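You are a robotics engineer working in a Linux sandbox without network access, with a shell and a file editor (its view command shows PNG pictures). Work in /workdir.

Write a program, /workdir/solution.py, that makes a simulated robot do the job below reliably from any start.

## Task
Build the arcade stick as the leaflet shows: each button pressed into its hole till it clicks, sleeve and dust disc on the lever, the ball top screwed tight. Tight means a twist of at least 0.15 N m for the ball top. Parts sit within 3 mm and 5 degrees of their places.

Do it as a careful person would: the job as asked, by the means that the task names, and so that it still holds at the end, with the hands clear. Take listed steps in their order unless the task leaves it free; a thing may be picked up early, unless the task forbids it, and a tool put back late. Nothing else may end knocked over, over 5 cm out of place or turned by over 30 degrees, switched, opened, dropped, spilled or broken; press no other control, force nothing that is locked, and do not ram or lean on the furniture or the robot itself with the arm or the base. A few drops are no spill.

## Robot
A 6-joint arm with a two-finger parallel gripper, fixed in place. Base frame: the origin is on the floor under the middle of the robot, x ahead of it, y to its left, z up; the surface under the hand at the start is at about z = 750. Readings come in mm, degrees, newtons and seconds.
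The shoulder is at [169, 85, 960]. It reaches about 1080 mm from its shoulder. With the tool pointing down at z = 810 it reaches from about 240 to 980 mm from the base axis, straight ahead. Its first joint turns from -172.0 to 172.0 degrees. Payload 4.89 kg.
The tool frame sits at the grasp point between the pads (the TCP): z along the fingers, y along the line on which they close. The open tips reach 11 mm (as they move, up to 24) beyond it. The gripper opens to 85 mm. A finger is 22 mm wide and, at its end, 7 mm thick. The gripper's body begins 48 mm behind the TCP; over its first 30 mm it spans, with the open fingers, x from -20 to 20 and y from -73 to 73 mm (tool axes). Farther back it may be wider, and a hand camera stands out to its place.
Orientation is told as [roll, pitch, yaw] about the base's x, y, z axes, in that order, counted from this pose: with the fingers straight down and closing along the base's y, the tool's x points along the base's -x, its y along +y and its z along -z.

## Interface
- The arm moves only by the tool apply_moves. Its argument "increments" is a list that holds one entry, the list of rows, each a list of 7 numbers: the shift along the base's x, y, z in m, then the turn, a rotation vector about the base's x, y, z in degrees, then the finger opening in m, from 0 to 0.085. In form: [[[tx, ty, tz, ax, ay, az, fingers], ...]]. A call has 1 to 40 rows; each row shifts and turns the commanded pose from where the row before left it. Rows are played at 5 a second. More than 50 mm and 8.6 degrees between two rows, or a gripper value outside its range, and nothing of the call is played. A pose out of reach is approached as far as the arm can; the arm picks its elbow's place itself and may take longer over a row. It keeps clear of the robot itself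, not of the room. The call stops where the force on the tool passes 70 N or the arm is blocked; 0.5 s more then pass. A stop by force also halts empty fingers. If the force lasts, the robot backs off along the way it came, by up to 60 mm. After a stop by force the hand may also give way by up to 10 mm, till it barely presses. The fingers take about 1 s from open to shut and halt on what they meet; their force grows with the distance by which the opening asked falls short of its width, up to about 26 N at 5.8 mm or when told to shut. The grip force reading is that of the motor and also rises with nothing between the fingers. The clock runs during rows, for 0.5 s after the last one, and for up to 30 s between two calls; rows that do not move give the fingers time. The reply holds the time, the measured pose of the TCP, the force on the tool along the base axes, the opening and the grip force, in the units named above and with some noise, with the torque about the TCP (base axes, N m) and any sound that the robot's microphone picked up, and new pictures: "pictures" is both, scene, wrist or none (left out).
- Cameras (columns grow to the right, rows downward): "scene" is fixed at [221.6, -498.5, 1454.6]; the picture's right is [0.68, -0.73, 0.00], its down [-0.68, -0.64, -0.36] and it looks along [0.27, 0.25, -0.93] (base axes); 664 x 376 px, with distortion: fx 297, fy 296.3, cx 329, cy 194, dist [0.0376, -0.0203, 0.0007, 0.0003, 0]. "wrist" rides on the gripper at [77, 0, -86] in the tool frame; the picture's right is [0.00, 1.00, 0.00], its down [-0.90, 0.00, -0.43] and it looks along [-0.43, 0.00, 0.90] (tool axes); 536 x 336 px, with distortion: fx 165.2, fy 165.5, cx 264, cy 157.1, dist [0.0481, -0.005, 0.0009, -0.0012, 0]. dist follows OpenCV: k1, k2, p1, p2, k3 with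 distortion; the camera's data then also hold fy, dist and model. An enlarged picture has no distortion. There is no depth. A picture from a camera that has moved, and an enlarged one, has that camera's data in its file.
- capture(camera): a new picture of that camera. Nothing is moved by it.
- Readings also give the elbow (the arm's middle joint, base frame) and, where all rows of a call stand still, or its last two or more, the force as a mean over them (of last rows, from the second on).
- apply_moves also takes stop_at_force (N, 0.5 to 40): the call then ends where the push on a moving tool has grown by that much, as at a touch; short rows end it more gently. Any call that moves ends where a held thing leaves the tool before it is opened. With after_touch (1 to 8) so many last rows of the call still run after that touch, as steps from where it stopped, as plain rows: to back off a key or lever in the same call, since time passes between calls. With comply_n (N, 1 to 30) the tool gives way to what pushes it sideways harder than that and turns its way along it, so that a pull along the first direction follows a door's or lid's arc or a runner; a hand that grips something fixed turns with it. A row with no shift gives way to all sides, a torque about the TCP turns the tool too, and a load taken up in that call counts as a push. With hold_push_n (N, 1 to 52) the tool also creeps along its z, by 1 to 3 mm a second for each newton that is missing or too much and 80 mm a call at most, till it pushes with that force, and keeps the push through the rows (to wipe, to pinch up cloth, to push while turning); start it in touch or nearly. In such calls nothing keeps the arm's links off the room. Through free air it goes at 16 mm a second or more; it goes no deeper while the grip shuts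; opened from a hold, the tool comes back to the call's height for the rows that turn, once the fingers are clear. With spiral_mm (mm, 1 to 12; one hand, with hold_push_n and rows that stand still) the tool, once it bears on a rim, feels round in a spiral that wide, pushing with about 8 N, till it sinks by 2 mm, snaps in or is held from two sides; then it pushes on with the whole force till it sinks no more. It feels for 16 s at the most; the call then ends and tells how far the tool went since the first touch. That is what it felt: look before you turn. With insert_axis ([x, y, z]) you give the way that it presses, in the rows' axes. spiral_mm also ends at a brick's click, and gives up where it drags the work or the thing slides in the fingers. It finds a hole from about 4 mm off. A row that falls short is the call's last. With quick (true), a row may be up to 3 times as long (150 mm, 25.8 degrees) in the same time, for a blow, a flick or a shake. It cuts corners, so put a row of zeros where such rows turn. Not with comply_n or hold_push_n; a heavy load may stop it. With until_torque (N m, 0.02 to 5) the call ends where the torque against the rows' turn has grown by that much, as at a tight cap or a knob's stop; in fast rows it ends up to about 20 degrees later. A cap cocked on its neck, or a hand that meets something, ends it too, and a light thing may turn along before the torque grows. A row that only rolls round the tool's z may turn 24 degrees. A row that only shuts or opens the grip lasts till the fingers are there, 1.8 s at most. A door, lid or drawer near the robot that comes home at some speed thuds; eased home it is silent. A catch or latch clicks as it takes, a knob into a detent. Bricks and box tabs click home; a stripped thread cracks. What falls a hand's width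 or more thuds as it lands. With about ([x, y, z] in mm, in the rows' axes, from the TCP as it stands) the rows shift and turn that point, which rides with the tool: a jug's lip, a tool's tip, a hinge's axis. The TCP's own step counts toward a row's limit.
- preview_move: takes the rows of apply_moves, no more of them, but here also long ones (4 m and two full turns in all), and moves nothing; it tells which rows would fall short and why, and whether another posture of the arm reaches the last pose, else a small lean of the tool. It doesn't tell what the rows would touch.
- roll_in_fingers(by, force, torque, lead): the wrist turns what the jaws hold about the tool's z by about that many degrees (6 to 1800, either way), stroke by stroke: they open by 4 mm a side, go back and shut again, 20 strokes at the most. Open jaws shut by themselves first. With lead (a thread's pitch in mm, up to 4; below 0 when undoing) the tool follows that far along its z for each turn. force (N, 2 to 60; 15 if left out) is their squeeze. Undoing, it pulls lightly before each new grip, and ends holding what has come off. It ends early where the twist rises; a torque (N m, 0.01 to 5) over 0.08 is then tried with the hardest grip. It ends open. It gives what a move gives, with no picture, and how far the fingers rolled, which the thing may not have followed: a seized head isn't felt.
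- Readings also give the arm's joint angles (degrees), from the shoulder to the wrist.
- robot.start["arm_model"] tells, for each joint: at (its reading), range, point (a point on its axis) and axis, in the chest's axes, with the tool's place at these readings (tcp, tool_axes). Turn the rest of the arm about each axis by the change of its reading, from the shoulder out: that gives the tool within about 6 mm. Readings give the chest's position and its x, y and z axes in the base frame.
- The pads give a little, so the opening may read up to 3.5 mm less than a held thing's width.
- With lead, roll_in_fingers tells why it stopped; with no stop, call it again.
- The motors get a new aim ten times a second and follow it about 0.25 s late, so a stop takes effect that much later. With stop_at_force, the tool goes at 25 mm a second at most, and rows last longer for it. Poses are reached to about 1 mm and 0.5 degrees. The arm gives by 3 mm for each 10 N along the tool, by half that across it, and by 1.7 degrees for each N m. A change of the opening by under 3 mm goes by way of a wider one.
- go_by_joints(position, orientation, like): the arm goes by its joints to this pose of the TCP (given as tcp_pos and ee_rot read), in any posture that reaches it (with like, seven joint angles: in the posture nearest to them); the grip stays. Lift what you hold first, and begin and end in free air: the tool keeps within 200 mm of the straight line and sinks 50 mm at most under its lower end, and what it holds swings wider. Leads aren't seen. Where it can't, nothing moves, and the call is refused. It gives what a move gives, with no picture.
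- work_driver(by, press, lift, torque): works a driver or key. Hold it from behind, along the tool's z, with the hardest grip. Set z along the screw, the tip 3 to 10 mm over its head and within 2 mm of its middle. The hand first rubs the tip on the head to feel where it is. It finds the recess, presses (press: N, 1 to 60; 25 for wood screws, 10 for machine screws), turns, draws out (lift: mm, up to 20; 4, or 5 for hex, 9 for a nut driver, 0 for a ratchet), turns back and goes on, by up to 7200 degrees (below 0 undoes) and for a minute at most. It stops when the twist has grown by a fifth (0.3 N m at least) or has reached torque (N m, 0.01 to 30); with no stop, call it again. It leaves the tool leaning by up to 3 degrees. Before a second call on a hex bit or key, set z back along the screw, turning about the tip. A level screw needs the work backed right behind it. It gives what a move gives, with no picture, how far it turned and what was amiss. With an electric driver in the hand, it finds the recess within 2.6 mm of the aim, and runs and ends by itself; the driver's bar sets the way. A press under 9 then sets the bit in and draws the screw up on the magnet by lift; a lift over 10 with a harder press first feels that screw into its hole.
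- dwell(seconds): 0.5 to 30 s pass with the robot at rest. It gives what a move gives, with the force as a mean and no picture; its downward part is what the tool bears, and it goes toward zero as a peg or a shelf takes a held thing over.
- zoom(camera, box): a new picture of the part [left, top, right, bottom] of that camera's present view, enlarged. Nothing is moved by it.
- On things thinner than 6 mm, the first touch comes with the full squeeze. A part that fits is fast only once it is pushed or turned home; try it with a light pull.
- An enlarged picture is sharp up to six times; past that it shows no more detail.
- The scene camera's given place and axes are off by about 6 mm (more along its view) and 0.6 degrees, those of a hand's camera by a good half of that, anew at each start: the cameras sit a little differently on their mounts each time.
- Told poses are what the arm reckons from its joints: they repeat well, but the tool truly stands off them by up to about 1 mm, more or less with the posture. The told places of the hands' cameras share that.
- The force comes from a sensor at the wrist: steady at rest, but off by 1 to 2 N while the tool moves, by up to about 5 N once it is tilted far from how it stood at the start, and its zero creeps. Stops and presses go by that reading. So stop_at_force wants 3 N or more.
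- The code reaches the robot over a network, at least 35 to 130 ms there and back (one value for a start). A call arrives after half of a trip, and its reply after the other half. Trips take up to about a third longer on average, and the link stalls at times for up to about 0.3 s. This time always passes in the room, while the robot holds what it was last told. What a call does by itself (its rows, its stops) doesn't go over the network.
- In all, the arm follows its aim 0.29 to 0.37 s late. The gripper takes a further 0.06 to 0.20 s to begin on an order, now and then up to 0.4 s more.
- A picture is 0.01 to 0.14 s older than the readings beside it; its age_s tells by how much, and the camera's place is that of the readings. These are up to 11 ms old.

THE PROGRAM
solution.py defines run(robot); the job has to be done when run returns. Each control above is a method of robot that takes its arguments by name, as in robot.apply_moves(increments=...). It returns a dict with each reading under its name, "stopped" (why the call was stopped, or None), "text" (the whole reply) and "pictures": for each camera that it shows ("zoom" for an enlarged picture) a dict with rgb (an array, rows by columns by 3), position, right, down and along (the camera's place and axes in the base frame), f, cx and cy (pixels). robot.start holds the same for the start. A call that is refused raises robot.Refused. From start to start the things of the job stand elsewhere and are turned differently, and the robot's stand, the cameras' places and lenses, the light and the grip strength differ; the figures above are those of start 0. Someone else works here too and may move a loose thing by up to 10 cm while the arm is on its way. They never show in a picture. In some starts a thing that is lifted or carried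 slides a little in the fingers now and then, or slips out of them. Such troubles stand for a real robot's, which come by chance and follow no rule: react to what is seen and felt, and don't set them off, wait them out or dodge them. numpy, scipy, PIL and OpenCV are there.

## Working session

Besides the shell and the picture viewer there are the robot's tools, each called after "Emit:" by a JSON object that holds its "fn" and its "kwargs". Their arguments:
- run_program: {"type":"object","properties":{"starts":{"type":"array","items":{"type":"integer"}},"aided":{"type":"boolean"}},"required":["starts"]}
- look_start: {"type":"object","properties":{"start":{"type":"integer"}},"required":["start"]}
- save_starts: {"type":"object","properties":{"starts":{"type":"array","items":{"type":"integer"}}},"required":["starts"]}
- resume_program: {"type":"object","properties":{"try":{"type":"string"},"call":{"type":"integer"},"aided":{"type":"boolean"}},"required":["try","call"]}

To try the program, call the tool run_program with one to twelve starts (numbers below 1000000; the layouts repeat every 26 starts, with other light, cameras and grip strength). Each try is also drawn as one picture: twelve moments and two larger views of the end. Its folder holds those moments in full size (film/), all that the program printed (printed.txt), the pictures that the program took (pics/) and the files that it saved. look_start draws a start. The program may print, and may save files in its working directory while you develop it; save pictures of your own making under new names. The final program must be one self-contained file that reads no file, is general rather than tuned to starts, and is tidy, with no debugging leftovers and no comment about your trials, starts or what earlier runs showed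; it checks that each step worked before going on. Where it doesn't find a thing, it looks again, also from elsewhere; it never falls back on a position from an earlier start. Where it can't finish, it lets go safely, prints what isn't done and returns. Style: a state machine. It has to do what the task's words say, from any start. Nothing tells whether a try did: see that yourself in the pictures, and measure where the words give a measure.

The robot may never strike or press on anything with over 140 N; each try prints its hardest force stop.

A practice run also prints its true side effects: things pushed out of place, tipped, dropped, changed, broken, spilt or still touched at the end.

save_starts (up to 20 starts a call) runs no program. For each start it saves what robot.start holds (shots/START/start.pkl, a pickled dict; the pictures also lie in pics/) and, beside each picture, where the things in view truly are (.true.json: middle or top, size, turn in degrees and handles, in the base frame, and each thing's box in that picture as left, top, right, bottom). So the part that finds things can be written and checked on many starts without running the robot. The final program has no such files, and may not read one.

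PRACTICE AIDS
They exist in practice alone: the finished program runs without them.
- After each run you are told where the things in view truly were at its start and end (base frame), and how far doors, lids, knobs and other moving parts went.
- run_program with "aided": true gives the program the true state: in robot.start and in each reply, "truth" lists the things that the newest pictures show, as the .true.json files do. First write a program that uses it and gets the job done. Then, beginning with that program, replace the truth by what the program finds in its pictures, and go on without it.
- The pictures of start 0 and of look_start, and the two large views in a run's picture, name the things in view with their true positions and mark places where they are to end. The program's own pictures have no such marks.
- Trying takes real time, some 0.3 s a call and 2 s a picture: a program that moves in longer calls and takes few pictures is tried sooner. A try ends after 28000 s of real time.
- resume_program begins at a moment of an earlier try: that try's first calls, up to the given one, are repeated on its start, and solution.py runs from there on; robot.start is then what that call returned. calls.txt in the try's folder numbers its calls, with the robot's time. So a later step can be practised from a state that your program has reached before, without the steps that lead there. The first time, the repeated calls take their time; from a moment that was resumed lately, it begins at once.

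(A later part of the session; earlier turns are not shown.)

```bash
cd /workdir && cat src/g_job.py | head -480
```

```text
# ---------------------------------------------------------------- the job

class State(Enum):
    FIND_CASE = auto()
    CALIBRATE = auto()
    SURVEY = auto()
    SEARCH = auto()
    APPROACH = auto()
    GRASP = auto()
    SET_DOWN = auto()
    STUDY_BALL = auto()
    ALIGN = auto()
    LOWER = auto()
    PRESS = auto()
    SCREW = auto()
    UNSCREW = auto()
    CHECK = auto()
    RECOVER = auto()
    INSPECT = auto()
    GIVE_UP = auto()
    END = auto()


# Views of the case for calibration: yaw, direction and size of the tilt, distance, and shift to the side.
CALIBRATION_VIEWS = ((0, 0, 0, 320, 0), (60, 0, 0, 200, 0), (150, 0, 25, 210, 0), (90, 0, 0, 210, 70),
                     (90, 0, 0, 210, -70), (0, 0, 25, 210, 0), (0, 0, 0, 190, 0), (-70, -60, 22, 210, 0),
                     (-150, 0, 0, 190, 0), (-90, 30, 25, 210, 0))
HOVER = 45.0
PATIENCE = dict.fromkeys(State, 14) | {State.SURVEY: 2, State.APPROACH: 30}


class Job:
    """The state machine. Each state is the method of its name, which returns the next state."""

    def __init__(self, robot):
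        self.robot = robot
        self.arm = Arm(robot)
        self.eye = Eye(robot, self.arm)
        self.bench = Bench(self.arm)
        self.visits = Counter()
        self.calibrated = False
        self.case_fresh = False    # whether the case has been found anew since the last part was lowered
        self.plan = None           # how the present step's part is to be taken
        self.hold = None           # how it is held
        self.setting = None        # the tool's axes for fitting it, and how far over its seat it is let go
        self.left_at = None        # where it was last, while it is neither held nor known to be anywhere
        self.thread_known = False
        self.tight = False

    def run(self):
        state = State.FIND_CASE
        while state is not State.END:
            self.visits[state] += 1
            if self.visits[state] > PATIENCE[state]:
                state = State.GIVE_UP
            try:
                state = getattr(self, state.name.lower())()
            except (Interrupted, self.robot.Refused):
                state = State.END if state is State.GIVE_UP else State.RECOVER
        for step in range(self.bench.done, len(STEPS)):
            print(f"Not done: {describe(step)}.")

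    # ---- helpers

    @property
    def kind(self):
        return STEPS[self.bench.done][0]

    @property
    def shape(self):
        return SHAPES[self.kind]

    @property
    def seat(self):
        return self.bench.seat(self.bench.done)

    def resume(self):
        if self.hold:
            return State.ALIGN if self.hold.lean is None else State.SET_DOWN
        if not self.calibrated:
            return State.CALIBRATE
        if not self.bench.area:
            return State.SURVEY
        if self.bench.done == len(STEPS):
            return State.INSPECT
        return State.APPROACH if self.left_at is None else State.CHECK

    def advance(self):
        self.bench.done += 1
        self.bench.bumps, self.bench.tried, self.bench.dismissed, self.left_at = [], [], [], None
        self.visits.clear()
        return self.resume()

    def move(self, position, axes=None, wary=False, **options):
        """Goes to a pose, or as near as the arm gets; round the robot's own body if that is in the way."""
        arm = self.arm
        axes = arm.axes if axes is None else axes
        for _ in range(4):
            if not arm.go(position, axes, **options, **({"stop_at_force": 8.0} if wary else {})):
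                raise Interrupted
            if not (arm.short and arm.swing_towards(position)):
                break

    def insist(self, position):
        """Makes sure that the last move got to where it should."""
        if np.linalg.norm(self.arm.position - position) > 4:
            raise Interrupted

    def rise(self, height):
        if self.arm.position[2] < height - 2:
            self.move(at_height(self.arm.position, height), step=15)

    def travel(self, position, axes, opening=None):
        """Goes over everything to a pose. The hand turns only where it has room, and feels its way in strange places."""
        arm, bench = self.arm, self.bench
        near = np.linalg.norm((position - arm.position)[:2]) < 12
        turning = Rotation.from_matrix(axes @ arm.axes.T).magnitude() > np.radians(10)
        strange = bool(bench.area) and bench.outside(position) > 25
        if turning or not near:
            self.rise(bench.carry_height)
            above = at_height(position, max(position[2], bench.carry_height))
            if turning:
                inside = bench.turning_place(arm.position, arm.axes)
                if np.linalg.norm(inside - arm.position) > 5:
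                    self.move(inside, opening=opening)
                self.move(bench.turning_place(above, axes), axes, opening=opening)
            if above[2] > position[2] + 5:
                self.move(above, axes, strange, opening=opening)
        self.move(position, axes, strange or position[2] < bench.carry_height - 5, opening=opening, step=20, rest=2)

    def look(self, target, height):
        view = self.eye.look(target, height)
        view.blocks.append(case_block(self.bench.case))
        return view

    def look_over_case(self, case, height):
        """A picture of the case from above."""
        axes = attitude(self.arm.outward(case))
        self.rise(case[2] + 90)
        self.move(self.eye.stand(case[:3], axes, 320), axes, rest=2)
        return self.eye.look(case[:3], height)

    def track_case(self, view):
        """Refines the case's pose in a picture; tells whether it is still about where it was."""
        pose, _, share = fit_case(view, self.bench.case, self.bench.filled)
        if share > 0.4:
            self.bench.case = pose
        return share > 0.4

    def case_guesses(self):
        """Where the case may be: where it was, where the fixed camera shows it, and where the hand's camera does."""
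        panel, filled = TABLE_Z + CASE_HEIGHT, self.bench.filled
        if self.bench.case is not None:
            yield 1.0, self.bench.case
        scene = View(self.robot.capture(camera="scene")["pictures"]["scene"])
        yield search_case(scene, panel, (450, 0), (550, 950), filled)
        for angle in (-60, -20, 20, 60):
            place = at_height(self.arm.shoulder + 350 * heading(angle), panel + 230)
            self.rise(panel + 90)
            self.move(place, attitude(angle), rest=2)
            yield search_case(self.eye.look(at_height(place, panel), 900), panel, place, 450, filled)

    # ---- finding things

    def find_case(self):
        bench = self.bench
        for score, guess in self.case_guesses():
            if score < 0.4:
                continue
            score, pose = search_case(self.look_over_case(guess, 380), guess[2], guess, 260, bench.filled)
            if score < 0.4:
                continue
            pose, _, share = fit_case(self.look_over_case(pose, 230), pose, bench.filled, 0.7 if self.calibrated else 6.0)
            if share > 0.4:
                bench.case, self.case_fresh = pose, bool(self.hold)
                return self.resume()
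        return State.GIVE_UP

    def calibrate(self):
        """Finds how the hand's camera sits on its mount, from views of the case."""
        bench, shots, misfit = self.bench, [], np.inf
        first, outward = bench.case, self.arm.outward(bench.case)
        middle = case_point(bench.case, (20, 5))
        for yaw, direction, tilt, distance, side in CALIBRATION_VIEWS:
            axes = turn(np.cross(-UP, heading(outward + direction)) * tilt) @ attitude(outward + yaw)
            position = self.eye.stand(middle, axes, distance) + side * axes[:, 1]
            if not self.arm.reaches(position, axes):
                continue
            self.move(position, axes, rest=2)
            view = self.eye.look(middle, 190)
            pose, sightings, share = fit_case(view, bench.case, 0, height_play=6.0)
            if share < 0.6:
                pose = search_case(view, bench.panel, middle, 200, 0)[1]
                pose, sightings, share = fit_case(view, pose, 0, height_play=6.0)
            if share < 0.45 or np.linalg.norm(pose[:2] - first[:2]) > 15:
                return State.FIND_CASE
            shots.append((view, sightings))
            self.eye.mount_error, bench.case, misfit = calibrate(shots, bench.case)
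        if misfit > 0.5:
            self.eye.mount_error = np.zeros(6)
            return State.FIND_CASE
        self.calibrated = True
        return self.resume()

    def round_trip(self, shift):
        """Looks in all directions from above the case; yields the pictures taken at each stand."""
        bench = self.bench
        hub = at_height(bench.case, bench.table + 280) + shift
        for yaw in self.arm.outward(bench.case) + np.array([0, -50, 50, 100, -100, -150, 150]):
            for side in (-45, 45):
                self.travel(hub + side * heading(yaw + 90), attitude(yaw, 18), opening=85)
                yield [self.look(at_height(hub + far * heading(yaw), bench.table), 290) for far in (100, 330)]

    def on_table(self, places, doubt):
        return self.bench.beside_case(places, 5 - doubt)

    def on_panel(self, places, doubt):
        return ~self.bench.beside_case(places, 10 + doubt)

    def survey(self):
        """Looks round until all parts that are still needed have been seen from two places."""
        bench, looks = self.bench, []
        needed = Counter(kind for kind, _ in STEPS[bench.done:])
        for views in self.round_trip(-50 * bool(bench.area) * heading(self.arm.outward(bench.case))):
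            looks.append(sift([part for view in views for part in find_standing(view, bench.table, self.on_table)]))
            bench.parts = seen_twice(looks)
            if not needed - Counter(part.kind for part in bench.parts):
                break
        bench.area += [part.middle for part in bench.parts]
        if bench.holder is None:
            bench.holder = next((part.middle for part in bench.parts if part.kind == "disc"), None)
        return State.APPROACH if bench.area else State.FIND_CASE

    def lookouts(self):
        """Pictures for a search: first of where the part was last, from several sides, then of everything."""
        arm, bench = self.arm, self.bench
        if self.left_at is not None:
            place = at_height(self.left_at, bench.floor(self.left_at))
            for yaw, height in zip(arm.outward(place) + np.array([0, 110, -110]), (230, 330, 330)):
                axes = attitude(yaw)
                stand = bench.turning_place(self.eye.stand(place, axes, 300), axes)
                if arm.reaches(stand, axes):
                    self.travel(stand, axes, opening=85)
                    yield self.look(place, height)
        for views in self.round_trip(45 * heading(137.0 * self.visits[State.SEARCH])):
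            yield from views

    def search(self):
        """Looks for the present step's part, however and wherever it has come to rest."""
        bench = self.bench
        self.thread_known = False
        for view in self.lookouts():
            leads = (find_leads(view, self.kind, bench.table, self.on_table)
                     + find_leads(view, self.kind, bench.panel, self.on_panel, holes=True))
            if self.kind not in BUTTONS and view.shows(view.project(self.seat), 30):
                leads.append(Part(self.kind, self.seat + 10 * UP, UP, 0.5))
            leads = [lead for lead in leads if not bench.accounted_for(lead)
                     and sum(np.linalg.norm(lead.centre - place) < 20 for place in bench.dismissed) < 2]
            for lead in sift(leads)[:3]:
                part = self.study(lead)
                if part:
                    return self.judge(part)
                bench.dismissed.append(lead.centre)
        self.left_at, bench.dismissed = None, []
        return State.SURVEY

    def study(self, lead):
        """Looks closely at a lead from two places; gives the part if it really is one."""
        arm, bench = self.arm, self.bench
        view = self.look(lead.centre, 100)
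        around = lead.centre + 25 * heading(np.arange(0.0, 360.0, 45.0))
        whole = self.eye.whole()

        def drawback(shift):
            unseen = whole.hides(around - shift) | ~whole.shows(whole.project(around - shift))
            parallax = angle_between(view.place - lead.centre, view.place + shift - lead.centre)
            place = arm.position + shift
            return bench.outside(place) / 5 + 100 * unseen.mean() - 3 * parallax + 999 * ~arm.reaches(place, arm.axes)

        self.move(arm.position + min(85 * heading(np.arange(0.0, 360.0, 30.0)), key=drawback), rest=2)
        part = find_pose([view, self.look(lead.centre, 100)], lead, 180, 18)
        if part.share < 0.53 or not bench.plausible(part) or bench.accounted_for(part):
            return None
        return replace(part, axis=UP) if part.tilt < 6 else part

    def judge(self, part):
        """Decides what to do with the present step's part, now that it has been seen."""
        off = part.middle - self.seat
        if np.linalg.norm(off[:2]) < 2 and part.tilt < 8:
            seated = abs(off[2]) < 2
            if self.kind in BUTTONS and off[2] < 14:
                return self.advance() if seated and self.visits[State.PRESS] else State.PRESS
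            if seated and (self.shape is not BALL or self.tight):
                return self.advance()
        if part.shape is SLEEVE and part.tilt > 75:
            part = min((part, replace(part, axis=-part.axis)), key=lambda either: self.bench.plan_grasp(either).cost)
        self.bench.parts.append(part)
        self.left_at = None
        return State.APPROACH

    # ---- taking a part

    def approach(self):
        """Brings the hand over the part of the present step and measures where exactly it is."""
        bench = self.bench
        plans = [bench.plan_grasp(part) for part in bench.parts if part.kind == self.kind]
        if not plans:
            return State.SEARCH
        plan = min(plans, key=lambda plan: plan.cost - (bench.floor(plan.part.middle) - bench.table))
        part = None
        if plan.axes is None:
            bench.bumps = []
        else:
            self.travel(plan.position + HOVER * UP, plan.axes, plan.width + GAP)
            part = self.measure(plan.part)
        bench.parts.remove(plan.part)
        if part is None:
            self.left_at = plan.part.centre
            bench.dismissed.append(self.left_at)
            return State.SEARCH
        bench.parts.append(part)
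        turned = angle_between(part.axis, plan.part.axis) > (UPRIGHT if part.shape is BALL else 5)
        if turned or np.linalg.norm(part.middle - plan.part.middle) > 5:
            return State.APPROACH
        self.plan = replace(plan, part=part)
        return State.GRASP

    def measure(self, earlier):
        """Measures a part from near by, if it is still there: what it rests on, and how it lies."""
        shape, view = earlier.shape, self.look(earlier.centre, 90)
        part = find_pose([view], earlier, 15 * (earlier.tilt > 1), 25)
        if part.share < 0.5:
            return None
        part = fit_outline([view], part, 8 * np.eye(3))
        floor = self.bench.floor(part.middle) + shape.drop(part.tilt)
        level = min((floor, floor + shape.holder), key=lambda z: abs(z - part.middle[2]))
        if abs(level - part.middle[2]) < 4:
            part.middle = view.on_level(view.project(part.middle), level)
            part = fit_outline([view], part, np.diag([5, 5, 0.3]))
        if shape is BALL:
            axis = find_thread(view, part.middle)
            part.axis = part.axis if axis is None else axis
            self.thread_known |= axis is not None or (level > floor and not self.visits[State.SEARCH])
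        return part

    def grasp(self):
        arm, bench, plan = self.arm, self.bench, self.plan
        part, position = plan.part, plan.position
        self.move(position + 28 * UP, plan.axes, wary=True, step=10, rest=1)
        self.insist(position + 28 * UP)
        arm.centre(plan.point, part.middle, 0.5)
        flat = bench.lies_flat(part)
        if arm.feel(position[2] - 5 * flat, force=4.0, step=2.0 if flat else 4.0) and arm.position[2] > position[2] + 2:
            self.note_bump()
            self.rise(position[2] + HOVER)
            return State.APPROACH
        if flat:
            arm.go(arm.position - 3 * UP)
        point = (part.middle - arm.position) @ arm.axes
        arm.clamp(plan.width - 4 if flat else 0)
        if not (arm.width > 10 if plan.rough else abs(arm.width - plan.width) < 3):
            arm.release(plan.width + GAP)
            self.rise(position[2] + HOVER)
            return State.APPROACH
        bench.parts.remove(part)
        self.hold = Hold(point * [1, plan.rough, 1], part.axis @ arm.axes)
        if plan.rough:
            self.hold.lean = upright_lean(UP @ arm.axes)
        elif part.tilt > (55 if part.shape is DISC else UPRIGHT) or (part.shape is BALL and not self.thread_known):
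            self.hold.lean = bench.limited(upright_lean(self.hold.axis))
        if part.shape is BALL and np.linalg.norm(part.middle - self.seat) < 13:
            return State.UNSCREW
        self.rise(bench.carry_height)
        return self.resume()

    def note_bump(self):
        """Remembers that a finger met something unseen on its way down."""
        arm = self.arm
        side = np.sign(np.cross(arm.axes[:, 1], UP) @ arm.reply["wrist_torque"])
        tip = arm.place_of([0, side * (arm.width / 2 + 6), tip_length(arm.width)])
        self.bench.bumps.append((tip, 3.0, tip[2] + 2))
        self.bench.tried.append(arm.axes)

    def set_down(self):
        """Puts the held part on a free place of the table, with the tool at the lean chosen for that."""
        arm, bench, hold, shape = self.arm, self.bench, self.hold, self.shape
        leaning, opening = attitude(tilt_and_yaw(arm.axes)[1], hold.lean or 0.0), arm.width + GAP
        places = bench.free_places()[:12:3] + shape.drop(angle_between(leaning @ hold.axis, UP)) * UP
        plans = [(*bench.plan_setting(hold.point, place, opening, leaning), place) for place in places]
        _, axes, _, place = min(plans, key=lambda plan: plan[0])
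        position = place - axes @ hold.point
        self.travel(at_height(position, bench.carry_height), axes)
        self.insist(at_height(position, bench.carry_height))
        if not arm.feel(position[2] + 12, force=4.0, step=5.0):
            arm.feel(position[2] - 5, force=3.0, step=1.5)
        if arm.position[2] > position[2] + 6:
            bench.bumps.append((place, 15.0, arm.position[2] - position[2] + bench.table))
        part = Part(self.kind, at_height(arm.place_of(hold.point), place[2]), arm.axes @ hold.axis)
        self.let_go(opening)
        self.rise(arm.position[2] + HOVER)
        self.thread_known = False
        if part.tilt > 25 and shape is not BALL:
            return State.SEARCH
        bench.parts.append(replace(part, middle=at_height(part.middle, bench.table + shape.foot), axis=UP))
        self.left_at = None
        return State.STUDY_BALL if shape is BALL else State.APPROACH

    def study_ball(self):
        """Looks at the ball from low down on all sides for its thread; if that shows nowhere, it stands on it."""
        arm, bench, ball = self.arm, self.bench, self.bench.parts[-1]
        for yaw in np.arange(-150.0, 151.0, 60.0):
            axes = attitude(arm.outward(ball.middle) + yaw, 25)
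            positions = ball.middle - axes @ [0, 0, 45] + np.arange(0.0, 60.0, 10.0)[:, None] * UP
            costs = bench.strain(positions, np.tile(axes, (len(positions), 1, 1)), 85, ball) + np.arange(len(positions))
            if costs.min() > 20:
                continue
            self.travel(positions[costs.argmin()], axes, opening=85)
            bench.parts.remove(ball)
            self.left_at, ball = ball.middle, self.measure(ball)
            if ball is None:
                return State.SEARCH
            bench.parts.append(ball)
            self.left_at = None
            if ball.tilt > 1:
                break
        self.thread_known = True
        return State.APPROACH

    # ---- fitting a part

    def let_go(self, opening):
        self.left_at, self.hold, self.bench.dismissed = self.arm.place_of(self.hold.point), None, []
        self.arm.release(opening)

    def put_aside(self, lean=None):
        """Has the held part set down, to be taken afresh."""
        self.hold.lean = self.bench.limited(upright_lean(self.hold.axis)) if lean is None else lean
        return State.SET_DOWN

    def align(self):
        """Brings the held part over its place and measures both the case and the part."""
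        arm, bench, hold = self.arm, self.bench, self.hold
        upright = turn(swing(arm.axes @ hold.axis, UP)) @ arm.axes
        cost, axes, lift = bench.plan_setting(hold.point, self.seat, arm.width + GAP - 3, upright)
        if np.isinf(cost):
            return self.put_aside()
        planned = self.seat
        self.travel(at_height(planned - axes @ hold.point, bench.carry_height), axes)
        if not self.track_case(self.look(planned + 15 * unit(axes[:, 0] * [1, 1, 0]), 130)) and not self.case_fresh:
            return State.FIND_CASE
        expected = Part(self.kind, arm.place_of(hold.point), arm.axes @ hold.axis)
        part = find_held(self.look(expected.middle, 60), expected, arm.axes)
        if part.share < 0.5:
            return self.put_aside()
        hold.point = (part.middle - arm.position) @ arm.axes
        if angle_between(part.axis, expected.axis) > 2.5:
            hold.axis = part.axis @ arm.axes
            return State.ALIGN
        if np.linalg.norm(self.seat - planned) > 10 or np.linalg.norm(part.middle - expected.middle) > 3:
            return State.ALIGN
        self.setting = (axes, lift)
        return State.LOWER

    def lower(self):
        """Lowers the part into its hole or onto the lever, and lets go of it there."""
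        arm, bench, shape = self.arm, self.bench, self.shape
        (axes, lift), self.case_fresh = self.setting, False
        seated = self.seat - axes @ self.hold.point
        rim = {SLEEVE: SHAFT_HEIGHT, DISC: SHAFT_HEIGHT, BALL: LEVER_HEIGHT}.get(shape, 0)
        mouth = seated[2] + bench.panel + rim + shape.foot - self.seat[2]
        bottom = seated[2] + max(lift, 1.5)
        entered = max(mouth - (2.3 if shape is BALL else 4), bottom + 1)
        above = at_height(seated, mouth + (13 if shape.bore else 4))
        self.move(above, axes, wary=True, step=12, rest=1)
        self.insist(above)
        arm.centre(self.hold.point, self.seat)
        arm.feel(bottom, force=9.0, step=2.0)
        if arm.position[2] > entered:
```

```bash
cd /workdir && sed -n 480,600p src/g_job.py; cat src/f_plan.py
```

```text
        if arm.position[2] > entered:
            arm.spiral(3.0, 8.0)
        if arm.position[2] > entered:
            self.rise(bench.carry_height)
            if self.visits[State.LOWER] % 2:
                return State.ALIGN
            return self.put_aside(min(bench.LEANS) if shape is BALL else None)
        if shape is BALL:
            return State.SCREW
        self.let_go(arm.width + GAP - 3)
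        self.rise(mouth + 20)
        return State.PRESS if self.kind in BUTTONS else State.CHECK

    def press(self):
        """Presses the button home with the shut fingers."""
        arm, bench = self.arm, self.bench
        tip = UP * tip_length(0)
        top = at_height(self.seat, bench.panel + BUTTON_TOP)
        axes = bench.plan_setting(tip, top + 2 * UP, 0, attitude(tilt_and_yaw(arm.axes)[1]))[1]
        self.travel(top + tip + 28 * UP, axes, opening=0)
        self.insist(top + tip + 28 * UP)
        clicked = False
        for force in (5.0, 12.0, 20.0):
            touched = arm.feel(top[2] + tip[2] - 2 - 0.4 * force, force=force, step=2.0)
            clicked = arm.heard("snap", "click")
            if clicked or not touched:
                break
            self.move(arm.position + 5 * UP)
        self.rise(bench.carry_height)
        return self.advance() if clicked else State.CHECK

    def screw(self):
        arm = self.arm
        self.left_at, self.hold = self.seat, None
        for _ in range(6):
            arm.roll(720, TIGHT)
            if arm.stopped:
                break
        self.tight = "torque asked" in (arm.stopped or "")
        arm.release(2 * BALL.radius + GAP)
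        self.rise(self.bench.carry_height + 20)
        return State.CHECK

    def unscrew(self):
        """Takes the ball off the lever, however far it has gone on."""
        arm, self.tight = self.arm, False
        for _ in range(6):
            arm.roll(-720, 2 * TIGHT)
            if abs(arm.width - 2 * BALL.radius) < 3:
                arm.clamp()
                self.move(arm.position + 12 * UP, wary=True, step=2.0)
                self.rise(self.bench.carry_height)
                return self.put_aside(0.0)
        self.let_go(2 * BALL.radius + GAP)
        return State.CHECK

    def check(self):
        """Looks whether the part is in its place."""
        arm, bench = self.arm, self.bench
        axes = attitude(tilt_and_yaw(arm.axes)[1])
        stand = at_height(self.seat, bench.carry_height + 20)
        self.travel(stand, axes if arm.reaches(stand, axes) else attitude(arm.outward(stand)), opening=85)
        if not self.track_case(self.look(self.seat + 15 * arm.axes[:, 0], 150)):
            return State.FIND_CASE
        view = self.look(self.seat, 70)
        part = fit_outline([view], Part(self.kind, self.seat, UP), np.diag([0.7, 0.7, 4.0]), reaches=(3.0, 1.5, 0.7))
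        if part.share > 0.55 and np.linalg.norm(part.middle - self.seat) < 2 and kind_by_colour(view, part) == self.kind:
            return self.judge(part)
        return State.SEARCH

    # ---- ends

    def recover(self):
        """Gets the hand clear after an interruption, and sees whether it still holds its part."""
        arm = self.arm
        slipped = self.hold and not arm.clamped
        if not slipped:
            self.bench.tried.append(arm.axes)
        self.move(arm.position + 20 * UP, step=8, rest=10)
        if not slipped:
            return State.FIND_CASE
        arm.clamp()
        if arm.width > 8:
            return self.put_aside(upright_lean(UP @ arm.axes))
        self.let_go(20)
        return State.CHECK

    def inspect(self):
        """Takes the hand away and looks the finished stick over."""
        view = self.look_over_case(self.bench.case, 230)
        self.track_case(view)
        for step, (kind, _) in enumerate(STEPS):
            if not SHAPES[kind].bore and kind_by_colour(view, Part(kind, self.bench.seat(step), UP)) != kind:
                print(f"Not seen in the last look: {describe(step)}.")
        return State.END

    def give_up(self):
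        if self.hold:
            self.set_down()
        self.rise(TABLE_Z + 200)
        return State.END


def describe(step):
    kind, place = STEPS[step]
    name = dict(sleeve="lever sleeve", disc="dust disc", ball="ball top").get(kind, f"{kind} button")
    return f"step {step + 1}, the {name} at {place[0]:.0f}, {place[1]:.0f} mm on the case"


def run(robot):
    Job(robot).run()

# ---------------------------------------------------------------- keeping the hand clear

def hand_outline(opening):
    """Points on the outside of the fingers, the gripper, its camera and the wrist, in tool axes."""
    half, tip = opening / 2, tip_length(opening)
    finger = np.vstack([
        box_points([-11, -4, 4, 11], [half, half + 7.5], [tip, tip - 6]),
        box_points([-11, 0, 11], [half, half + 13], [tip - 14, tip - 26, tip - 38]),
        box_points([-14, 0, 14], [half + 18, half + 31], [tip - 42]),
        box_points([-18, 18], [half + 30, max(half + 30, 66)], [-55, -75, -95])])
    round_parts = [heading(np.arange(0, 360, 30.0)) * radius + UP * z
                   for radius, z in ((38, -80), (38, -130), (42, -190), (45, -280))]
    return np.vstack([finger, finger * [1, -1, 1], box_points([-20, 20], [-20, 0, 20], [-48]),
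                      box_points([-56], [-20, 20], [-78, -128]),
                      box_points([65, 82, 99], [-17, 0, 17], [-80, -120])] + round_parts)


@dataclass
class Grasp:
    """A way to take a part. A rough one is good only for moving it out of a tight place."""
    part: Part
    cost: float = np.inf
    axes: np.ndarray = None
    point: np.ndarray = None   # the part's middle in tool axes
    width: float = 0.0
    rough: bool = False

    @property
    def position(self):
        return self.part.middle - self.axes @ self.point


@dataclass
class Hold:
    """A held part's middle and axis in tool axes, and the tool's lean for setting it down, if it has to be."""
    point: np.ndarray
    axis: np.ndarray
    lean: float = None


def upright_lean(axis):
    """The lean of the tool at which an axis, given in tool axes, points up."""
    return np.degrees(np.arctan2(-axis[..., 0], -axis[..., 2]))


def grip_level(part):
    """Where along its axis a part is gripped: a fallen one by the end that the fingers can get at."""
    if part.shape is SLEEVE and part.tilt > 45:
        return 6.0
    return 9 - part.shape.foot if part.tilt > 125 and part.kind in BUTTONS else 0.0


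class Bench:
    """What is known of the work place, and the choice of hand poses that keep clear of it."""

    LEANS = (0, 8, -8, 15, -15, 22, -22, 29, -29, 36, -36, -43, -50)

    def __init__(self, arm):
        self.arm = arm
        self.case = None
        self.parts = []
        self.done = 0
        self.area = []
        self.holder = None
        self.bumps = []        # unseen things that the hand has met
        self.tried = []        # tool axes that have not worked out
        self.dismissed = []    # places where the part that is sought turned out not to be

    @property
    def panel(self):
        return self.case[2]

    @property
    def table(self):
        return self.panel - CASE_HEIGHT

    @property
    def carry_height(self):
        return self.panel + LEVER_HEIGHT + 52

    @property
    def filled(self):
        return min(self.done, len(HOLES))

    def beside_case(self, points, margin):
        local = (points - self.case[:3]) @ turn(UP * self.case[3])
        return np.any(np.abs(local[..., :2]) > CASE_HALF + margin, -1)

    def floor(self, point):
        return self.table if self.beside_case(point, 0) else self.panel

    def seat(self, step):
        """Where the middle of a step's part has to end."""
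        kind, place = STEPS[step]
        return case_point(self.case, place, dict(sleeve=SLEEVE.foot, disc=DISC.foot, ball=BALL_SEAT).get(kind, SEAT))

    def accounted_for(self, part):
        """Whether what looks like a part is a button that is already in, or a part that is known."""
        return (any(np.linalg.norm(part.middle - self.seat(step)) < 6 for step in range(self.filled))
                or any(np.linalg.norm(part.centre - other.centre) < 15 for other in self.parts))

    def plausible(self, part):
        """Whether a part can be where it seems to be. Round the work area stand leaflets with pictures of parts."""
        height = part.middle[2] - self.table - part.shape.drop(part.tilt)
        if self.outside(part.centre) < 25:
            return -5 < height < CASE_HEIGHT + LEVER_HEIGHT + 5
        return abs(height) < 5 and np.min(np.abs(part.tilt - np.array(part.shape.tilts))) < 10

    def outside(self, points):
        """How far points lie outside the area between the robot, the case and the parts; walls may stand there."""
        corners = [case_point(self.case, CASE_HALF * side) for side in ((1, 1), (1, -1), (-1, 1), (-1, -1))]
        sides = ConvexHull(np.array(self.area + corners + [self.arm.shoulder])[:, :2]).equations
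        return np.max(points[..., :2] @ sides[:, :2].T + sides[:, 2], -1)

    def posts(self, without):
        """All that stands up from the table and the case, as (place, radius, top)."""
        lever = SLEEVE.radius if self.done > len(HOLES) else SLEEVE.bore
        posts = [(case_point(self.case, LEVER), lever, self.panel + LEVER_HEIGHT)] + self.bumps
        for place, radius in zip(HOLES[:self.filled], HOLE_RADII):
            middle = case_point(self.case, place)
            posts += [(middle, radius + 1.5, self.panel + 3), (middle, radius - 2.6, self.panel + BUTTON_TOP)]
        return posts + [(part.centre, part.spread, part.middle[2] + part.shape.rise(part.tilt))
                        for part in self.parts if part is not without]

    def ground(self, points, margin, without=None):
        """The height of what stands under points, or within a margin of them."""
        height = np.where(self.beside_case(points, margin), self.table, self.panel)
        for place, radius, top in self.posts(without):
            near = np.hypot(points[..., 0] - place[0], points[..., 1] - place[1]) < radius + margin
            height = np.where(near, np.maximum(height, top), height)
        return height

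    def strain(self, positions, axes, opening, without=None):
        """How awkward tool poses are; infinite where they are out of reach or the hand would hit something."""
        lifted = np.c_[positions[:, :2], np.full(len(positions), self.carry_height)]
        usable = self.arm.reaches(positions, axes) & self.arm.reaches(lifted, axes)
        hand = hand_outline(opening)
        points = positions[usable, None] + hand @ axes[usable].transpose(0, 2, 1)
        heights = points[..., 2] - self.table
        overhang = np.max(self.outside(points) - np.minimum(18 + 0.45 * heights, 44), 1, initial=0)
        lowest = heights[:, hand[:, 2] < -15].min(1, initial=32)
        cost = (overhang / 12) ** 2 + (32 - lowest) / 3 + (self.arm.posture(positions, axes)[1][usable] / 150) ** 2
        for margin, price in ((1.5, np.inf), (3.5, 6.0), (7.0, 1.5)):
            clash = np.any(points[..., 2] < self.ground(points, margin, without) + 0.4, 1)
            cost += np.where(clash, price, 0)
        costs = np.full(len(positions), np.inf)
        costs[usable] = cost
        return costs + sum(8 * np.exp(10 * (np.sum(axes * tried, (1, 2)) - 3)) for tried in self.tried)

    def _improve(self, best, axes, costs, level, width, pad_spots, rough=False):
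        """The better of a grasp and some others. A pad spot is (extra cost, offset, distance from the finger tips)."""
        part = best.part
        for price, offset, depth in pad_spots:
            if costs.min() + price < best.cost:
                points = -level * part.axis @ axes
                points[:, 0] += offset
                points[:, 2] += tip_length(width) - depth
                positions = part.middle - np.einsum("nij,nj->ni", axes, points)
                total = costs + price + self.strain(positions, axes, width + GAP, part)
                i = total.argmin()
                if total[i] < best.cost:
                    best = Grasp(part, total[i], axes[i], points[i], width, rough)
        return best

    def lies_flat(self, part):
        return part.middle[2] - self.floor(part.middle) < 2.5

    def plan_grasp(self, part):
        """The best way to take a part so that it can then be stood upright, or as nearly so as the hand can lean."""
        shape, level, best = part.shape, grip_level(part), Grasp(part)
        yaws = bearing(part.axis) + np.arange(0.0, 360.0, 6.0)
        if self.lies_flat(part):
            # Only a finger's corner gets low enough for the rim of a flat disc.
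            axes = attitudes(yaws, (36, -36, -43, -50))
            leans = upright_lean(UP @ axes)
            corner = (0, 11 * np.sign(leans), 0.0)
            return self._improve(best, axes, np.where(leans > 0, 0, 5 + leans / 10), -shape.foot, 2 * shape.radius, [corner])
        axes = attitudes(yaws, (0,) if shape is BALL and part.tilt < UPRIGHT else self.LEANS)
        askew = np.degrees(np.arcsin(np.abs(part.axis @ axes)[:, 1])) / (12 if shape is BALL else 3)
        axes, askew = axes[askew < 4], askew[askew < 4]
        now, later = upright_lean(UP @ axes), upright_lean(part.axis @ axes)
        feasible = self.limited(later)
        left = np.abs(later - feasible)
        costs = (now / 15) ** 2 + askew ** 2 + left / 3 + 15 * (left > max(22, part.tilt - 68))
        slant_now, slant_later = np.sin(np.radians([now, feasible]))
        offset, depth = 4.75 * (slant_now + slant_later), shape.grip_depth * (1 - 0.3 * np.abs(slant_now))
        best = self._improve(best, axes, costs, level, 2 * shape.radius_at(level), [
            (0, offset, depth), (2, offset, 0.6 * depth), (4, 6.5, 0.7 * depth), (4, -6.5, 0.7 * depth),
            (6, offset, 0.2 * depth)])
        if 45 < part.tilt < 135 and shape is not BALL:
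            axes = attitudes(yaws, (0, 15, -15))
            best = self._improve(best, axes, np.full(len(axes), 45.0), shape.ends.mean(), 2 * part.spread - 4,
                                 [(0, 0.0, 5.0), (3, 0.0, 2.0), (4, 6.5, 4.0), (4, -6.5, 4.0)], rough=True)
        return best

    def limited(self, lean):
        return np.clip(lean, min(self.LEANS), max(self.LEANS))

    def plan_setting(self, hold, target, opening, axes):
        """The best turn about the upright of the tool's axes for bringing a held point down to a target.

        Returns its cost, the axes, and how far over the target the point has to stay for the fingers to be clear.
        """
        turns = np.arange(-180.0, 180.0, 10.0)
        axes = turn(UP * turns[:, None]) @ axes
        positions = target - axes @ hold
        points = positions[:, None] + hand_outline(opening) @ axes.transpose(0, 2, 1)
        lifts = np.max(self.ground(points, 3.6) + 1.5 - points[..., 2], 1, initial=0)
        costs = self.strain(positions + lifts[:, None] * UP, axes, opening) + lifts / 2 + np.abs(turns) / 200
        best = costs.argmin()
        return costs[best], axes[best], lifts[best]

    def turning_place(self, position, axes):
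        """The nearest place on the way to the case where the hand has room to turn."""
        hub = at_height(self.case, position[2])
        for share in np.linspace(0, 1, 9):
            place = position + share * (hub - position)
            upright = attitude(self.arm.outward(place))
            if self.outside(place) < -55 and self.arm.reaches(place + 30 * heading(self.arm.outward(place)), upright):
                break
        return place if self.arm.reaches(place, axes) else position

    def free_places(self):
        """Places on the table that lie well inside the work area and away from everything in it, best first."""
        area = np.array(self.area)
        grid = box_points(*(np.arange(low, high, 15.0) for low, high in zip(area.min(0)[:2], area.max(0)[:2])), [self.table])
        sides = ConvexHull(area[:, :2]).equations
        room = np.minimum(-self.outside(grid), 45 - np.max(grid[:, :2] @ sides[:, :2].T + sides[:, 2], 1) * 3)
        for place, radius, _ in self.posts(None) + [(self.holder, 65.0, 0)] * (self.holder is not None):
            room = np.minimum(room, np.linalg.norm((grid - place)[:, :2], axis=1) - radius)
        local = np.abs((grid - self.case[:3]) @ turn(UP * self.case[3]))[:, :2]
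        room = np.minimum(room, np.linalg.norm(np.maximum(local - CASE_HALF, 0), axis=1))
        room -= np.maximum(np.linalg.norm((grid - self.arm.shoulder)[:, :2], axis=1) - 680, 0) / 2
        return grid[np.argsort(-room)]
```

```bash
cd /workdir && cat src/e_parts.py
```

```text
# ---------------------------------------------------------------- the loose parts

@dataclass(frozen=True)
class Shape:
    """A round part. Levels count along its axis from its middle, which is where it is gripped when it stands."""
    profile: tuple             # (radius, level) from bottom to top
    radius: float
    foot: float                # height of the middle when it stands
    grip_depth: float          # how far the finger tips reach past the middle
    tilts: tuple = (0,)        # the tilts at which it can rest
    bore: float = 0.0
    holder: float = 0.0        # how much higher it stands on the kit's holder

    @property
    def ends(self):
        return np.array([self.profile[0][1], self.profile[-1][1]] if self.profile else [0.0, 0.0])

    def rise(self, tilt):
        """How far its highest point is over its middle."""
        up, across = np.cos(np.radians(tilt)), np.sin(np.radians(tilt))
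        return max((level * up + radius * across for radius, level in self.profile), default=self.radius)

    def drop(self, tilt):
        """How high its middle is over what it rests on."""
        return self.rise(180 - tilt) if self.profile else self.foot

    def radius_at(self, levels):
        return np.interp(levels, *np.transpose(self.profile)[::-1], left=0, right=0) if self.profile else self.radius


def button_shape(radius, foot, grip_depth):
    corners = ((3.5, -foot), (1.85, 2 - foot), (1.85, -1.7), (0, -1.7), (0, 0.8), (1, 1.9), (3.9, 1.9), (4.1, 4.55))
    profile = tuple((radius - inset, level) for inset, level in corners) + ((0.0, BUTTON_TOP - SEAT),)
    return Shape(profile, radius, foot, grip_depth, tilts=(0, 85, 141, 180))


BUTTON = button_shape(16.5, foot=25.7, grip_depth=8.0)
SMALL_BUTTON = button_shape(13.5, foot=22.7, grip_depth=7.0)
SLEEVE = Shape(((6.75, -12.5), (6.75, 12.1)), 6.75, foot=12.5, grip_depth=5.0, tilts=(0, 90), bore=4.7, holder=5.0)
DISC = Shape(((18.95, -1.0), (18.95, 1.0)), 19.0, foot=1.0, grip_depth=5.0, bore=7.3, holder=13.0)
BALL = Shape((), 17.35, foot=16.2, grip_depth=9.0, holder=5.0)
SHAPES = dict(white=SMALL_BUTTON, red=BUTTON, yellow=BUTTON, green=BUTTON, blue=BUTTON,
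              sleeve=SLEEVE, disc=DISC, ball=BALL)
COLOURS = dict(sleeve="black", disc="black", ball="red")
HUES = dict(red=2.0, yellow=46.0, green=137.0, blue=219.0)
BUTTONS = ("white", *HUES)
NEARLY_KNOWN = 10.0            # a part placed this well shows or hides the same edges as expected


@dataclass(eq=False)
class Part:
    kind: str
    middle: np.ndarray
    axis: np.ndarray
    share: float = 1.0         # how much of its outline the pictures confirm

    @property
    def shape(self):
        return SHAPES[self.kind]

    @property
    def tilt(self):
        return angle_between(self.axis, UP)

    @property
    def centre(self):
        """The point half way between its ends."""
        return self.middle + self.shape.ends.mean() * self.axis

    @property
    def spread(self):
        """How far it reaches out from its centre, seen from above."""
        return np.hypot(self.shape.radius, np.ptp(self.shape.ends) / 2 * np.sin(np.radians(self.tilt)))


def square_to(axis):
    first = unit(np.cross(axis, UP if abs(axis[2]) < 0.9 else [1.0, 0.0, 0.0]))
    return first, np.cross(axis, first)


def directions(around, within, spacing):
    """Directions spread evenly up to some angle from a given one."""
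    first, second = square_to(around)
    found = []
    for tilt in np.radians(np.arange(0, within + 0.1, spacing)):
        ways = heading(np.linspace(0, 360, int(360 * np.sin(tilt) / spacing) + 1, endpoint=False))
        found += list(np.cos(tilt) * around + np.sin(tilt) * ways[:, :2] @ [first, second])
    return found


def circle(middle, axis, radius, spacing):
    """Points of a circle and its tangents there."""
    first, second = square_to(axis)
    angles = np.linspace(0, 2 * np.pi, int(2 * np.pi * radius / spacing), endpoint=False)[:, None]
    cos, sin = np.cos(angles), np.sin(angles)
    return middle + radius * (cos * first + sin * second), cos * second - sin * first


def outline(view, shape, middle, axis, spacing):
    """The edges that a part shows to a camera, as points and tangents."""
    sight = unit(view.place - middle)
    if shape is BALL:
        near = shape.radius / np.linalg.norm(view.place - middle)
        return circle(middle + sight * shape.radius * near, sight, shape.radius * np.sqrt(1 - near ** 2), spacing)
    apart = np.linalg.norm(np.diff(shape.profile, axis=0), axis=1) > min(1.6, 4 * view.pixel_size(middle))
    corners = [corner for corner, distinct in zip(shape.profile, np.r_[True, apart]) if distinct]
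    corners += [(shape.bore, level) for level in shape.ends]
    lines = [circle(middle + level * axis, axis, radius, spacing) for radius, level in corners]
    side = np.cross(axis, sight)
    for (radius, bottom), (_, top) in zip(shape.profile, shape.profile[1:]):
        levels = np.arange(bottom + 2, top - 1, spacing / max(np.linalg.norm(side), 0.01))[:, None]
        for sign in (-1, 1):
            lines.append((middle + levels * axis + sign * radius * unit(side), np.tile(axis, (len(levels), 1))))
    points, tangents = (np.vstack(part) for part in zip(*lines))
    onward = points[:, None] - middle + unit(view.place - points)[:, None] * np.geomspace(0.4, 36, 22)[:, None]
    levels = onward @ axis
    radii = np.linalg.norm(onward - levels[..., None] * axis, axis=-1)
    hidden = np.any((radii < shape.radius_at(levels) - 0.05) & (radii > shape.bore + 0.05), 1)
    return points[~hidden], tangents[~hidden]


def seen_outline(view, shape, middle, axis, spacing, placed=True):
    """A part's outline with weights and, as in the edge field, directions.

    All directions weigh alike, so that a straight edge cannot pass for the part. If its place is nearly known,
    what the fingers or the case hide is left out.
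    """
    points, tangents = outline(view, shape, middle, axis, spacing)
    ways = -unit(view.project(points + 0.1 * tangents) - view.project(points)).dot([1, 1j]) ** 2
    weights = 1 / (1 + 0.9 * np.real(ways * ways.mean().conjugate()))
    seen = ~view.hides(points) if placed else weights > 0
    return points[seen], tangents[seen], ways[seen], weights[seen] / max(weights[seen].sum(), 0.6 * weights.sum())


def match_outline(view, shape, middle, axis, reach, least):
    """Slides a part's outline over the picture. Returns the places where it fits, each with how well (0 to 1)."""
    points, _, ways, weights = seen_outline(view, shape, middle, axis, 1.5, reach <= NEARLY_KNOWN)
    centre = view.project(middle)
    if len(points) < 10 or not view.shows(centre, -40):
        return []
    offsets = np.rint(view.project(points) - centre).astype(int)
    half, span = np.abs(offsets).max(), int(reach / view.pixel_size(middle)) + 2
    corner = np.rint(centre).astype(int) - span - half
    size = 2 * (span + half) + 1
    kernel = np.zeros((2 * half + 1, 2 * half + 1), np.complex64)
    np.add.at(kernel, (offsets[:, 1] + half, offsets[:, 0] + half), ways * weights)
    patch = cv2.warpAffine(as_channels(view.edge_field), np.c_[np.eye(2), -corner], (size, size), flags=cv2.INTER_NEAREST)
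    score = cv2.matchTemplate(patch, as_channels(kernel), cv2.TM_CCORR)
    rows, columns = np.nonzero((score >= least) & (score == maximum_filter(score, half)))
    places = view.on_level(corner + half + np.c_[columns, rows], middle[2])
    return sorted(zip(score[rows, columns].tolist(), places), key=lambda match: -match[0])


def as_channels(image):
    return image.astype(np.complex64, copy=False)[..., None].view(np.float32)


def fit_outline(views, part, shifts, turns=(), reaches=(1.0, 0.6)):
    """Refines a part's pose. Shifts (mm) and turns (degrees) are the ways it may be off, each as long as is likely."""
    shifts, turns = np.reshape(shifts, (-1, 3)), np.reshape(turns, (-1, 3))
    scales = [view.pixel_size(part.middle) for view in views]
    values = np.zeros(len(shifts) + len(turns))

    def posed(values):
        return part.middle + values[:len(shifts)] @ shifts, turn(values[len(shifts):] @ turns)

    def misses(values):
        place, rotation = posed(values)
        return [edges.misses(view, place + local @ rotation.T) * scale
                for view, scale, (local, edges, _) in zip(views, scales, sightings)]

    for reach in reaches:
        place, rotation = posed(values)
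        sightings = []
        for view, scale in zip(views, scales):
            points, tangents, _, weights = seen_outline(view, part.shape, place, rotation @ part.axis, 1.0)
            if len(points) < 10 or not view.shows(view.project(place)):
                return replace(part, share=0.0)
            edges = find_edges(view, points, points - place, tangents, max(reach, 1.5 * scale), "any")
            sightings.append(((points - place) @ rotation, edges, weights[edges.found]))
        values = robust_fit(lambda v: np.concatenate(misses(v)), values, max(reach / 3, 0.5 * max(scales)), 150)
    place, rotation = posed(values)
    share = min(weights[np.abs(miss) < max(0.3, 0.8 * scale)].sum()
                for miss, scale, (_, _, weights) in zip(misses(values), scales, sightings))
    return Part(part.kind, place, rotation @ part.axis, share)


def kind_by_colour(view, part):
    """Which of the kit's parts of the same shape has the colour that a picture shows at a part's place, if any."""
    shape, sight, rings = part.shape, unit(view.place - part.middle), np.array([0.25, 0.45, 0.62])[:, None, None]
    if shape.profile and part.axis @ sight > 0.4:
        spokes = circle(0, part.axis, 1, 0.2)[0]
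        spots = part.middle + shape.ends[1] * part.axis + spokes * (shape.bore + (shape.radius - shape.bore) * rings)
    else:
        spots = part.centre + shape.radius * (sight + circle(0, sight, 1, 0.2)[0] * rings)
    spots = spots[:, ~view.hides(spots[-1])]
    if spots.shape[1] < 5:
        return None
    own = sample(view.rgb, view.project(spots)) + 1.0
    around = sample(view.rgb, view.project(circle(part.centre, sight, shape.radius + 16, 3.0)[0])[None]) + 1.0
    hue, saturation, _ = colorsys.rgb_to_hsv(*np.median(own, (0, 1)))
    grey = own.mean(2) / np.percentile(around.mean(2), 75)
    brightness, texture = np.median(grey), np.percentile(np.abs(np.diff(grey, axis=0)), 70)
    fits = {name: saturation > 0.35 and abs(wrap(360 * hue - known)) < 16 for name, known in HUES.items()}
    if texture < 0.28 * max(brightness, 1):
        fits.update(white=saturation < 0.2 and brightness > 0.45, black=saturation < 0.3 and brightness < 0.72)
    return next((kind for kind in SHAPES if SHAPES[kind] is shape and fits.get(COLOURS.get(kind, kind))), None)


def scan(view, kind, axis, level, wanted, least):
    """Where in a whole picture a part may be, at a given axis and height; a part's share is how well it fits."""
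    tiles = box_points(np.arange(34.0, view.size[0], 67), np.arange(34.0, view.size[1], 67), [0])[:, :2]
    places = view.on_level(tiles, level)
    for place in places[(np.linalg.norm(places - view.place, axis=1) < 750) & wanted(places, 45)]:
        reach = max(35 * view.pixel_size(place), NEARLY_KNOWN + 1)
        for score, middle in match_outline(view, SHAPES[kind], place, axis, reach, least):
            if wanted(middle, 0) and view.shows(view.project(middle), 8):
                yield Part(kind, middle, axis, score)


def sift(parts):
    """Keeps the likeliest of the parts seen at one place. A red button also fits the ball's plain outline."""
    kept = []
    for part in sorted(parts, key=lambda part: 0.35 * (part.shape is BALL) - part.share):
        if not any(overlap(part, other) for other in kept):
            kept.append(part)
    return kept


def overlap(part, other):
    return np.linalg.norm((part.centre - other.centre)[:2]) < part.shape.radius + other.shape.radius - 4


def find_standing(view, table, wanted):
    """The parts that a picture shows standing on the table or their holder."""
    parts = []
    for kind in ("red", "white", "sleeve", "disc", "ball"):
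        shape = SHAPES[kind]
        level = table + shape.foot + shape.holder * (shape is DISC)
        for part in scan(view, kind, UP, level, wanted, 0.45):
            part.kind = kind_by_colour(view, part)
            if part.kind:
                depth = unit(view.place - part.middle) * (5.0 if shape.holder else 0.5)
                part = fit_outline([view], part, [[5.0, 0, 0], [0, 5.0, 0], depth], reaches=(2.0, 1.0, 0.6))
                part.middle = view.on_level(view.project(part.middle), level)
                parts += [part] * bool(part.share > (0.7 if shape is BALL else 0.5))
    return sift(parts)


def find_leads(view, kind, floor, wanted, holes=False):
    """Where a picture may show a part that has come to rest on a floor, in any way that it can."""
    shape = SHAPES[kind]
    rests = [(turn(tilt * heading(yaw)) @ UP, shape.drop(tilt)) for tilt in shape.tilts
             for yaw in (np.arange(0.0, 360.0, 15.0) if 0 < tilt < 180 else [0.0])]
    least = 0.25 if COLOURS.get(kind, kind) in HUES else 0.3
    return [part for axis, height in rests + [(UP, 5.0)] * (holes and kind in BUTTONS)
            for part in scan(view, kind, axis, floor + height, wanted, least) if kind_by_colour(view, part) == kind]


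def seen_twice(looks):
    """The parts that looks from different places agree on."""
    def agree(part, other):
        return part.kind == other.kind and np.linalg.norm(part.middle - other.middle) < 8

    return sift([part for look in looks for part in look
                 if any(agree(part, other) for another in looks if another is not look for other in another)])


def crossing(views, places):
    """Where the lines of sight to a place seen in each picture cross, and by how much they miss each other."""
    if len(views) == 1:
        return places[0], 0.0
    rays = [unit(place - view.place) for view, place in zip(views, places)]
    across = [np.eye(3) - np.outer(ray, ray) for ray in rays]
    point = np.linalg.solve(sum(across) + 1e-6 * np.eye(3), sum(a @ place for a, place in zip(across, places)))
    return point, sum(np.linalg.norm(a @ (point - place)) for a, place in zip(across, places))


def best_pose(views, part, axes, reach):
    """The pose near a part's place, with one of some axes, that fits the pictures best."""
    best = replace(part, share=0.0)
    for axis in axes:
        middle = part.centre - part.shape.ends.mean() * axis
        matches = [match_outline(view, part.shape, middle, axis, reach, 0.15) for view in views]
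        if all(matches):
            scores, places = zip(*(found[0] for found in matches))
            middle, miss = crossing(views, places)
            score = np.mean(scores) - max(miss - 1.5, 0) / 20
            if score > best.share and np.linalg.norm(middle - part.middle) < 80:
                best = Part(part.kind, middle, axis, score)
    return best


def find_pose(views, part, within, reach):
    """Measures a part that is near a place, with its axis within some angle of the one it had."""
    within *= part.shape is not BALL
    part = best_pose(views, part, directions(part.axis, within, 7.5), reach)
    part = best_pose(views, part, directions(part.axis, min(within, 9), 3.0), 5.0)
    part = fit_outline(views, part, 3 * np.eye(3), np.multiply(square_to(part.axis), min(within, 3)))
    if part.shape.bore and part.tilt > 105:
        part.axis = -part.axis
    share = np.mean([fit_outline([view], part, 1.5 * np.eye(3)).share for view in views])
    kinds = {kind_by_colour(view, part) for view in views}
    # Glare may hide a part's colour; then the outline has to fit all the better.
    return replace(part, share=share if part.kind in kinds else share - 0.22 if kinds == {None} else 0.0)


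def find_held(view, part, tool_axes):
    """Measures a held part that may have slid or swung between the fingers."""
    x, y, z = tool_axes.T
    best = replace(part, share=0.0)
    for angle in (0,) if part.shape is BALL else range(-24, 25, 3):
        for sunk in (0.0, 2.5, 5.0):
            axis = turn(angle * y) @ part.axis
            for score, place in match_outline(view, part.shape, part.middle + sunk * z, axis, 8.0, 0.2)[:1]:
                score -= abs(angle) / 200 + sunk / 60
                best = Part(part.kind, place, axis, score) if score > best.share else best
    play = 6 if np.linalg.norm(best.middle - part.middle) > 2.4 or angle_between(best.axis, part.axis) > 1 else 1
    return fit_outline([view], best, [1.5 * play * x, y, 0.7 * play * z], [0.5 * play * y], (0.7, 0.6, 0.5))


def find_thread(view, middle):
    """The ball's axis, away from the brass ring round its thread, if the picture shows that ring."""
    sight = unit(view.place - middle)
    first, second = square_to(sight)
    flat = box_points(np.arange(-1, 1.01, 0.03), np.arange(-1, 1.01, 0.03), [0])[:, :2]
    flat = flat[np.linalg.norm(flat, axis=1) < 0.95]
    ways = flat @ [first, second] + np.sqrt(1 - np.sum(flat ** 2, 1, keepdims=True)) * sight
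    red, green, blue = np.moveaxis(cv2.GaussianBlur(view.rgb, (0, 0), 1.0), 2, 0)
    brass = ((green - blue > 0.25 * red) & (green > 0.62 * red) & (green < 0.95 * red)).astype(np.float32)
    across = unit(np.cross(ways, first + 0.01 * second))
    angles = np.linspace(0, 2 * np.pi, 24, endpoint=False)[:, None, None]
    outward = np.cos(angles) * across + np.sin(angles) * np.cross(ways, across)
    ring_share, bore_share, shell_share = (
        sample(brass, view.project(middle + BALL.foot * ways + radius * outward)).mean(0) for radius in (3.8, 1.5, 6.2))
    score = ring_share - shell_share - 0.3 * bore_share
    best = score > max(score.max() - 0.1, 0.4)
    return -unit(ways[best].mean(0)) if best.any() else None
```

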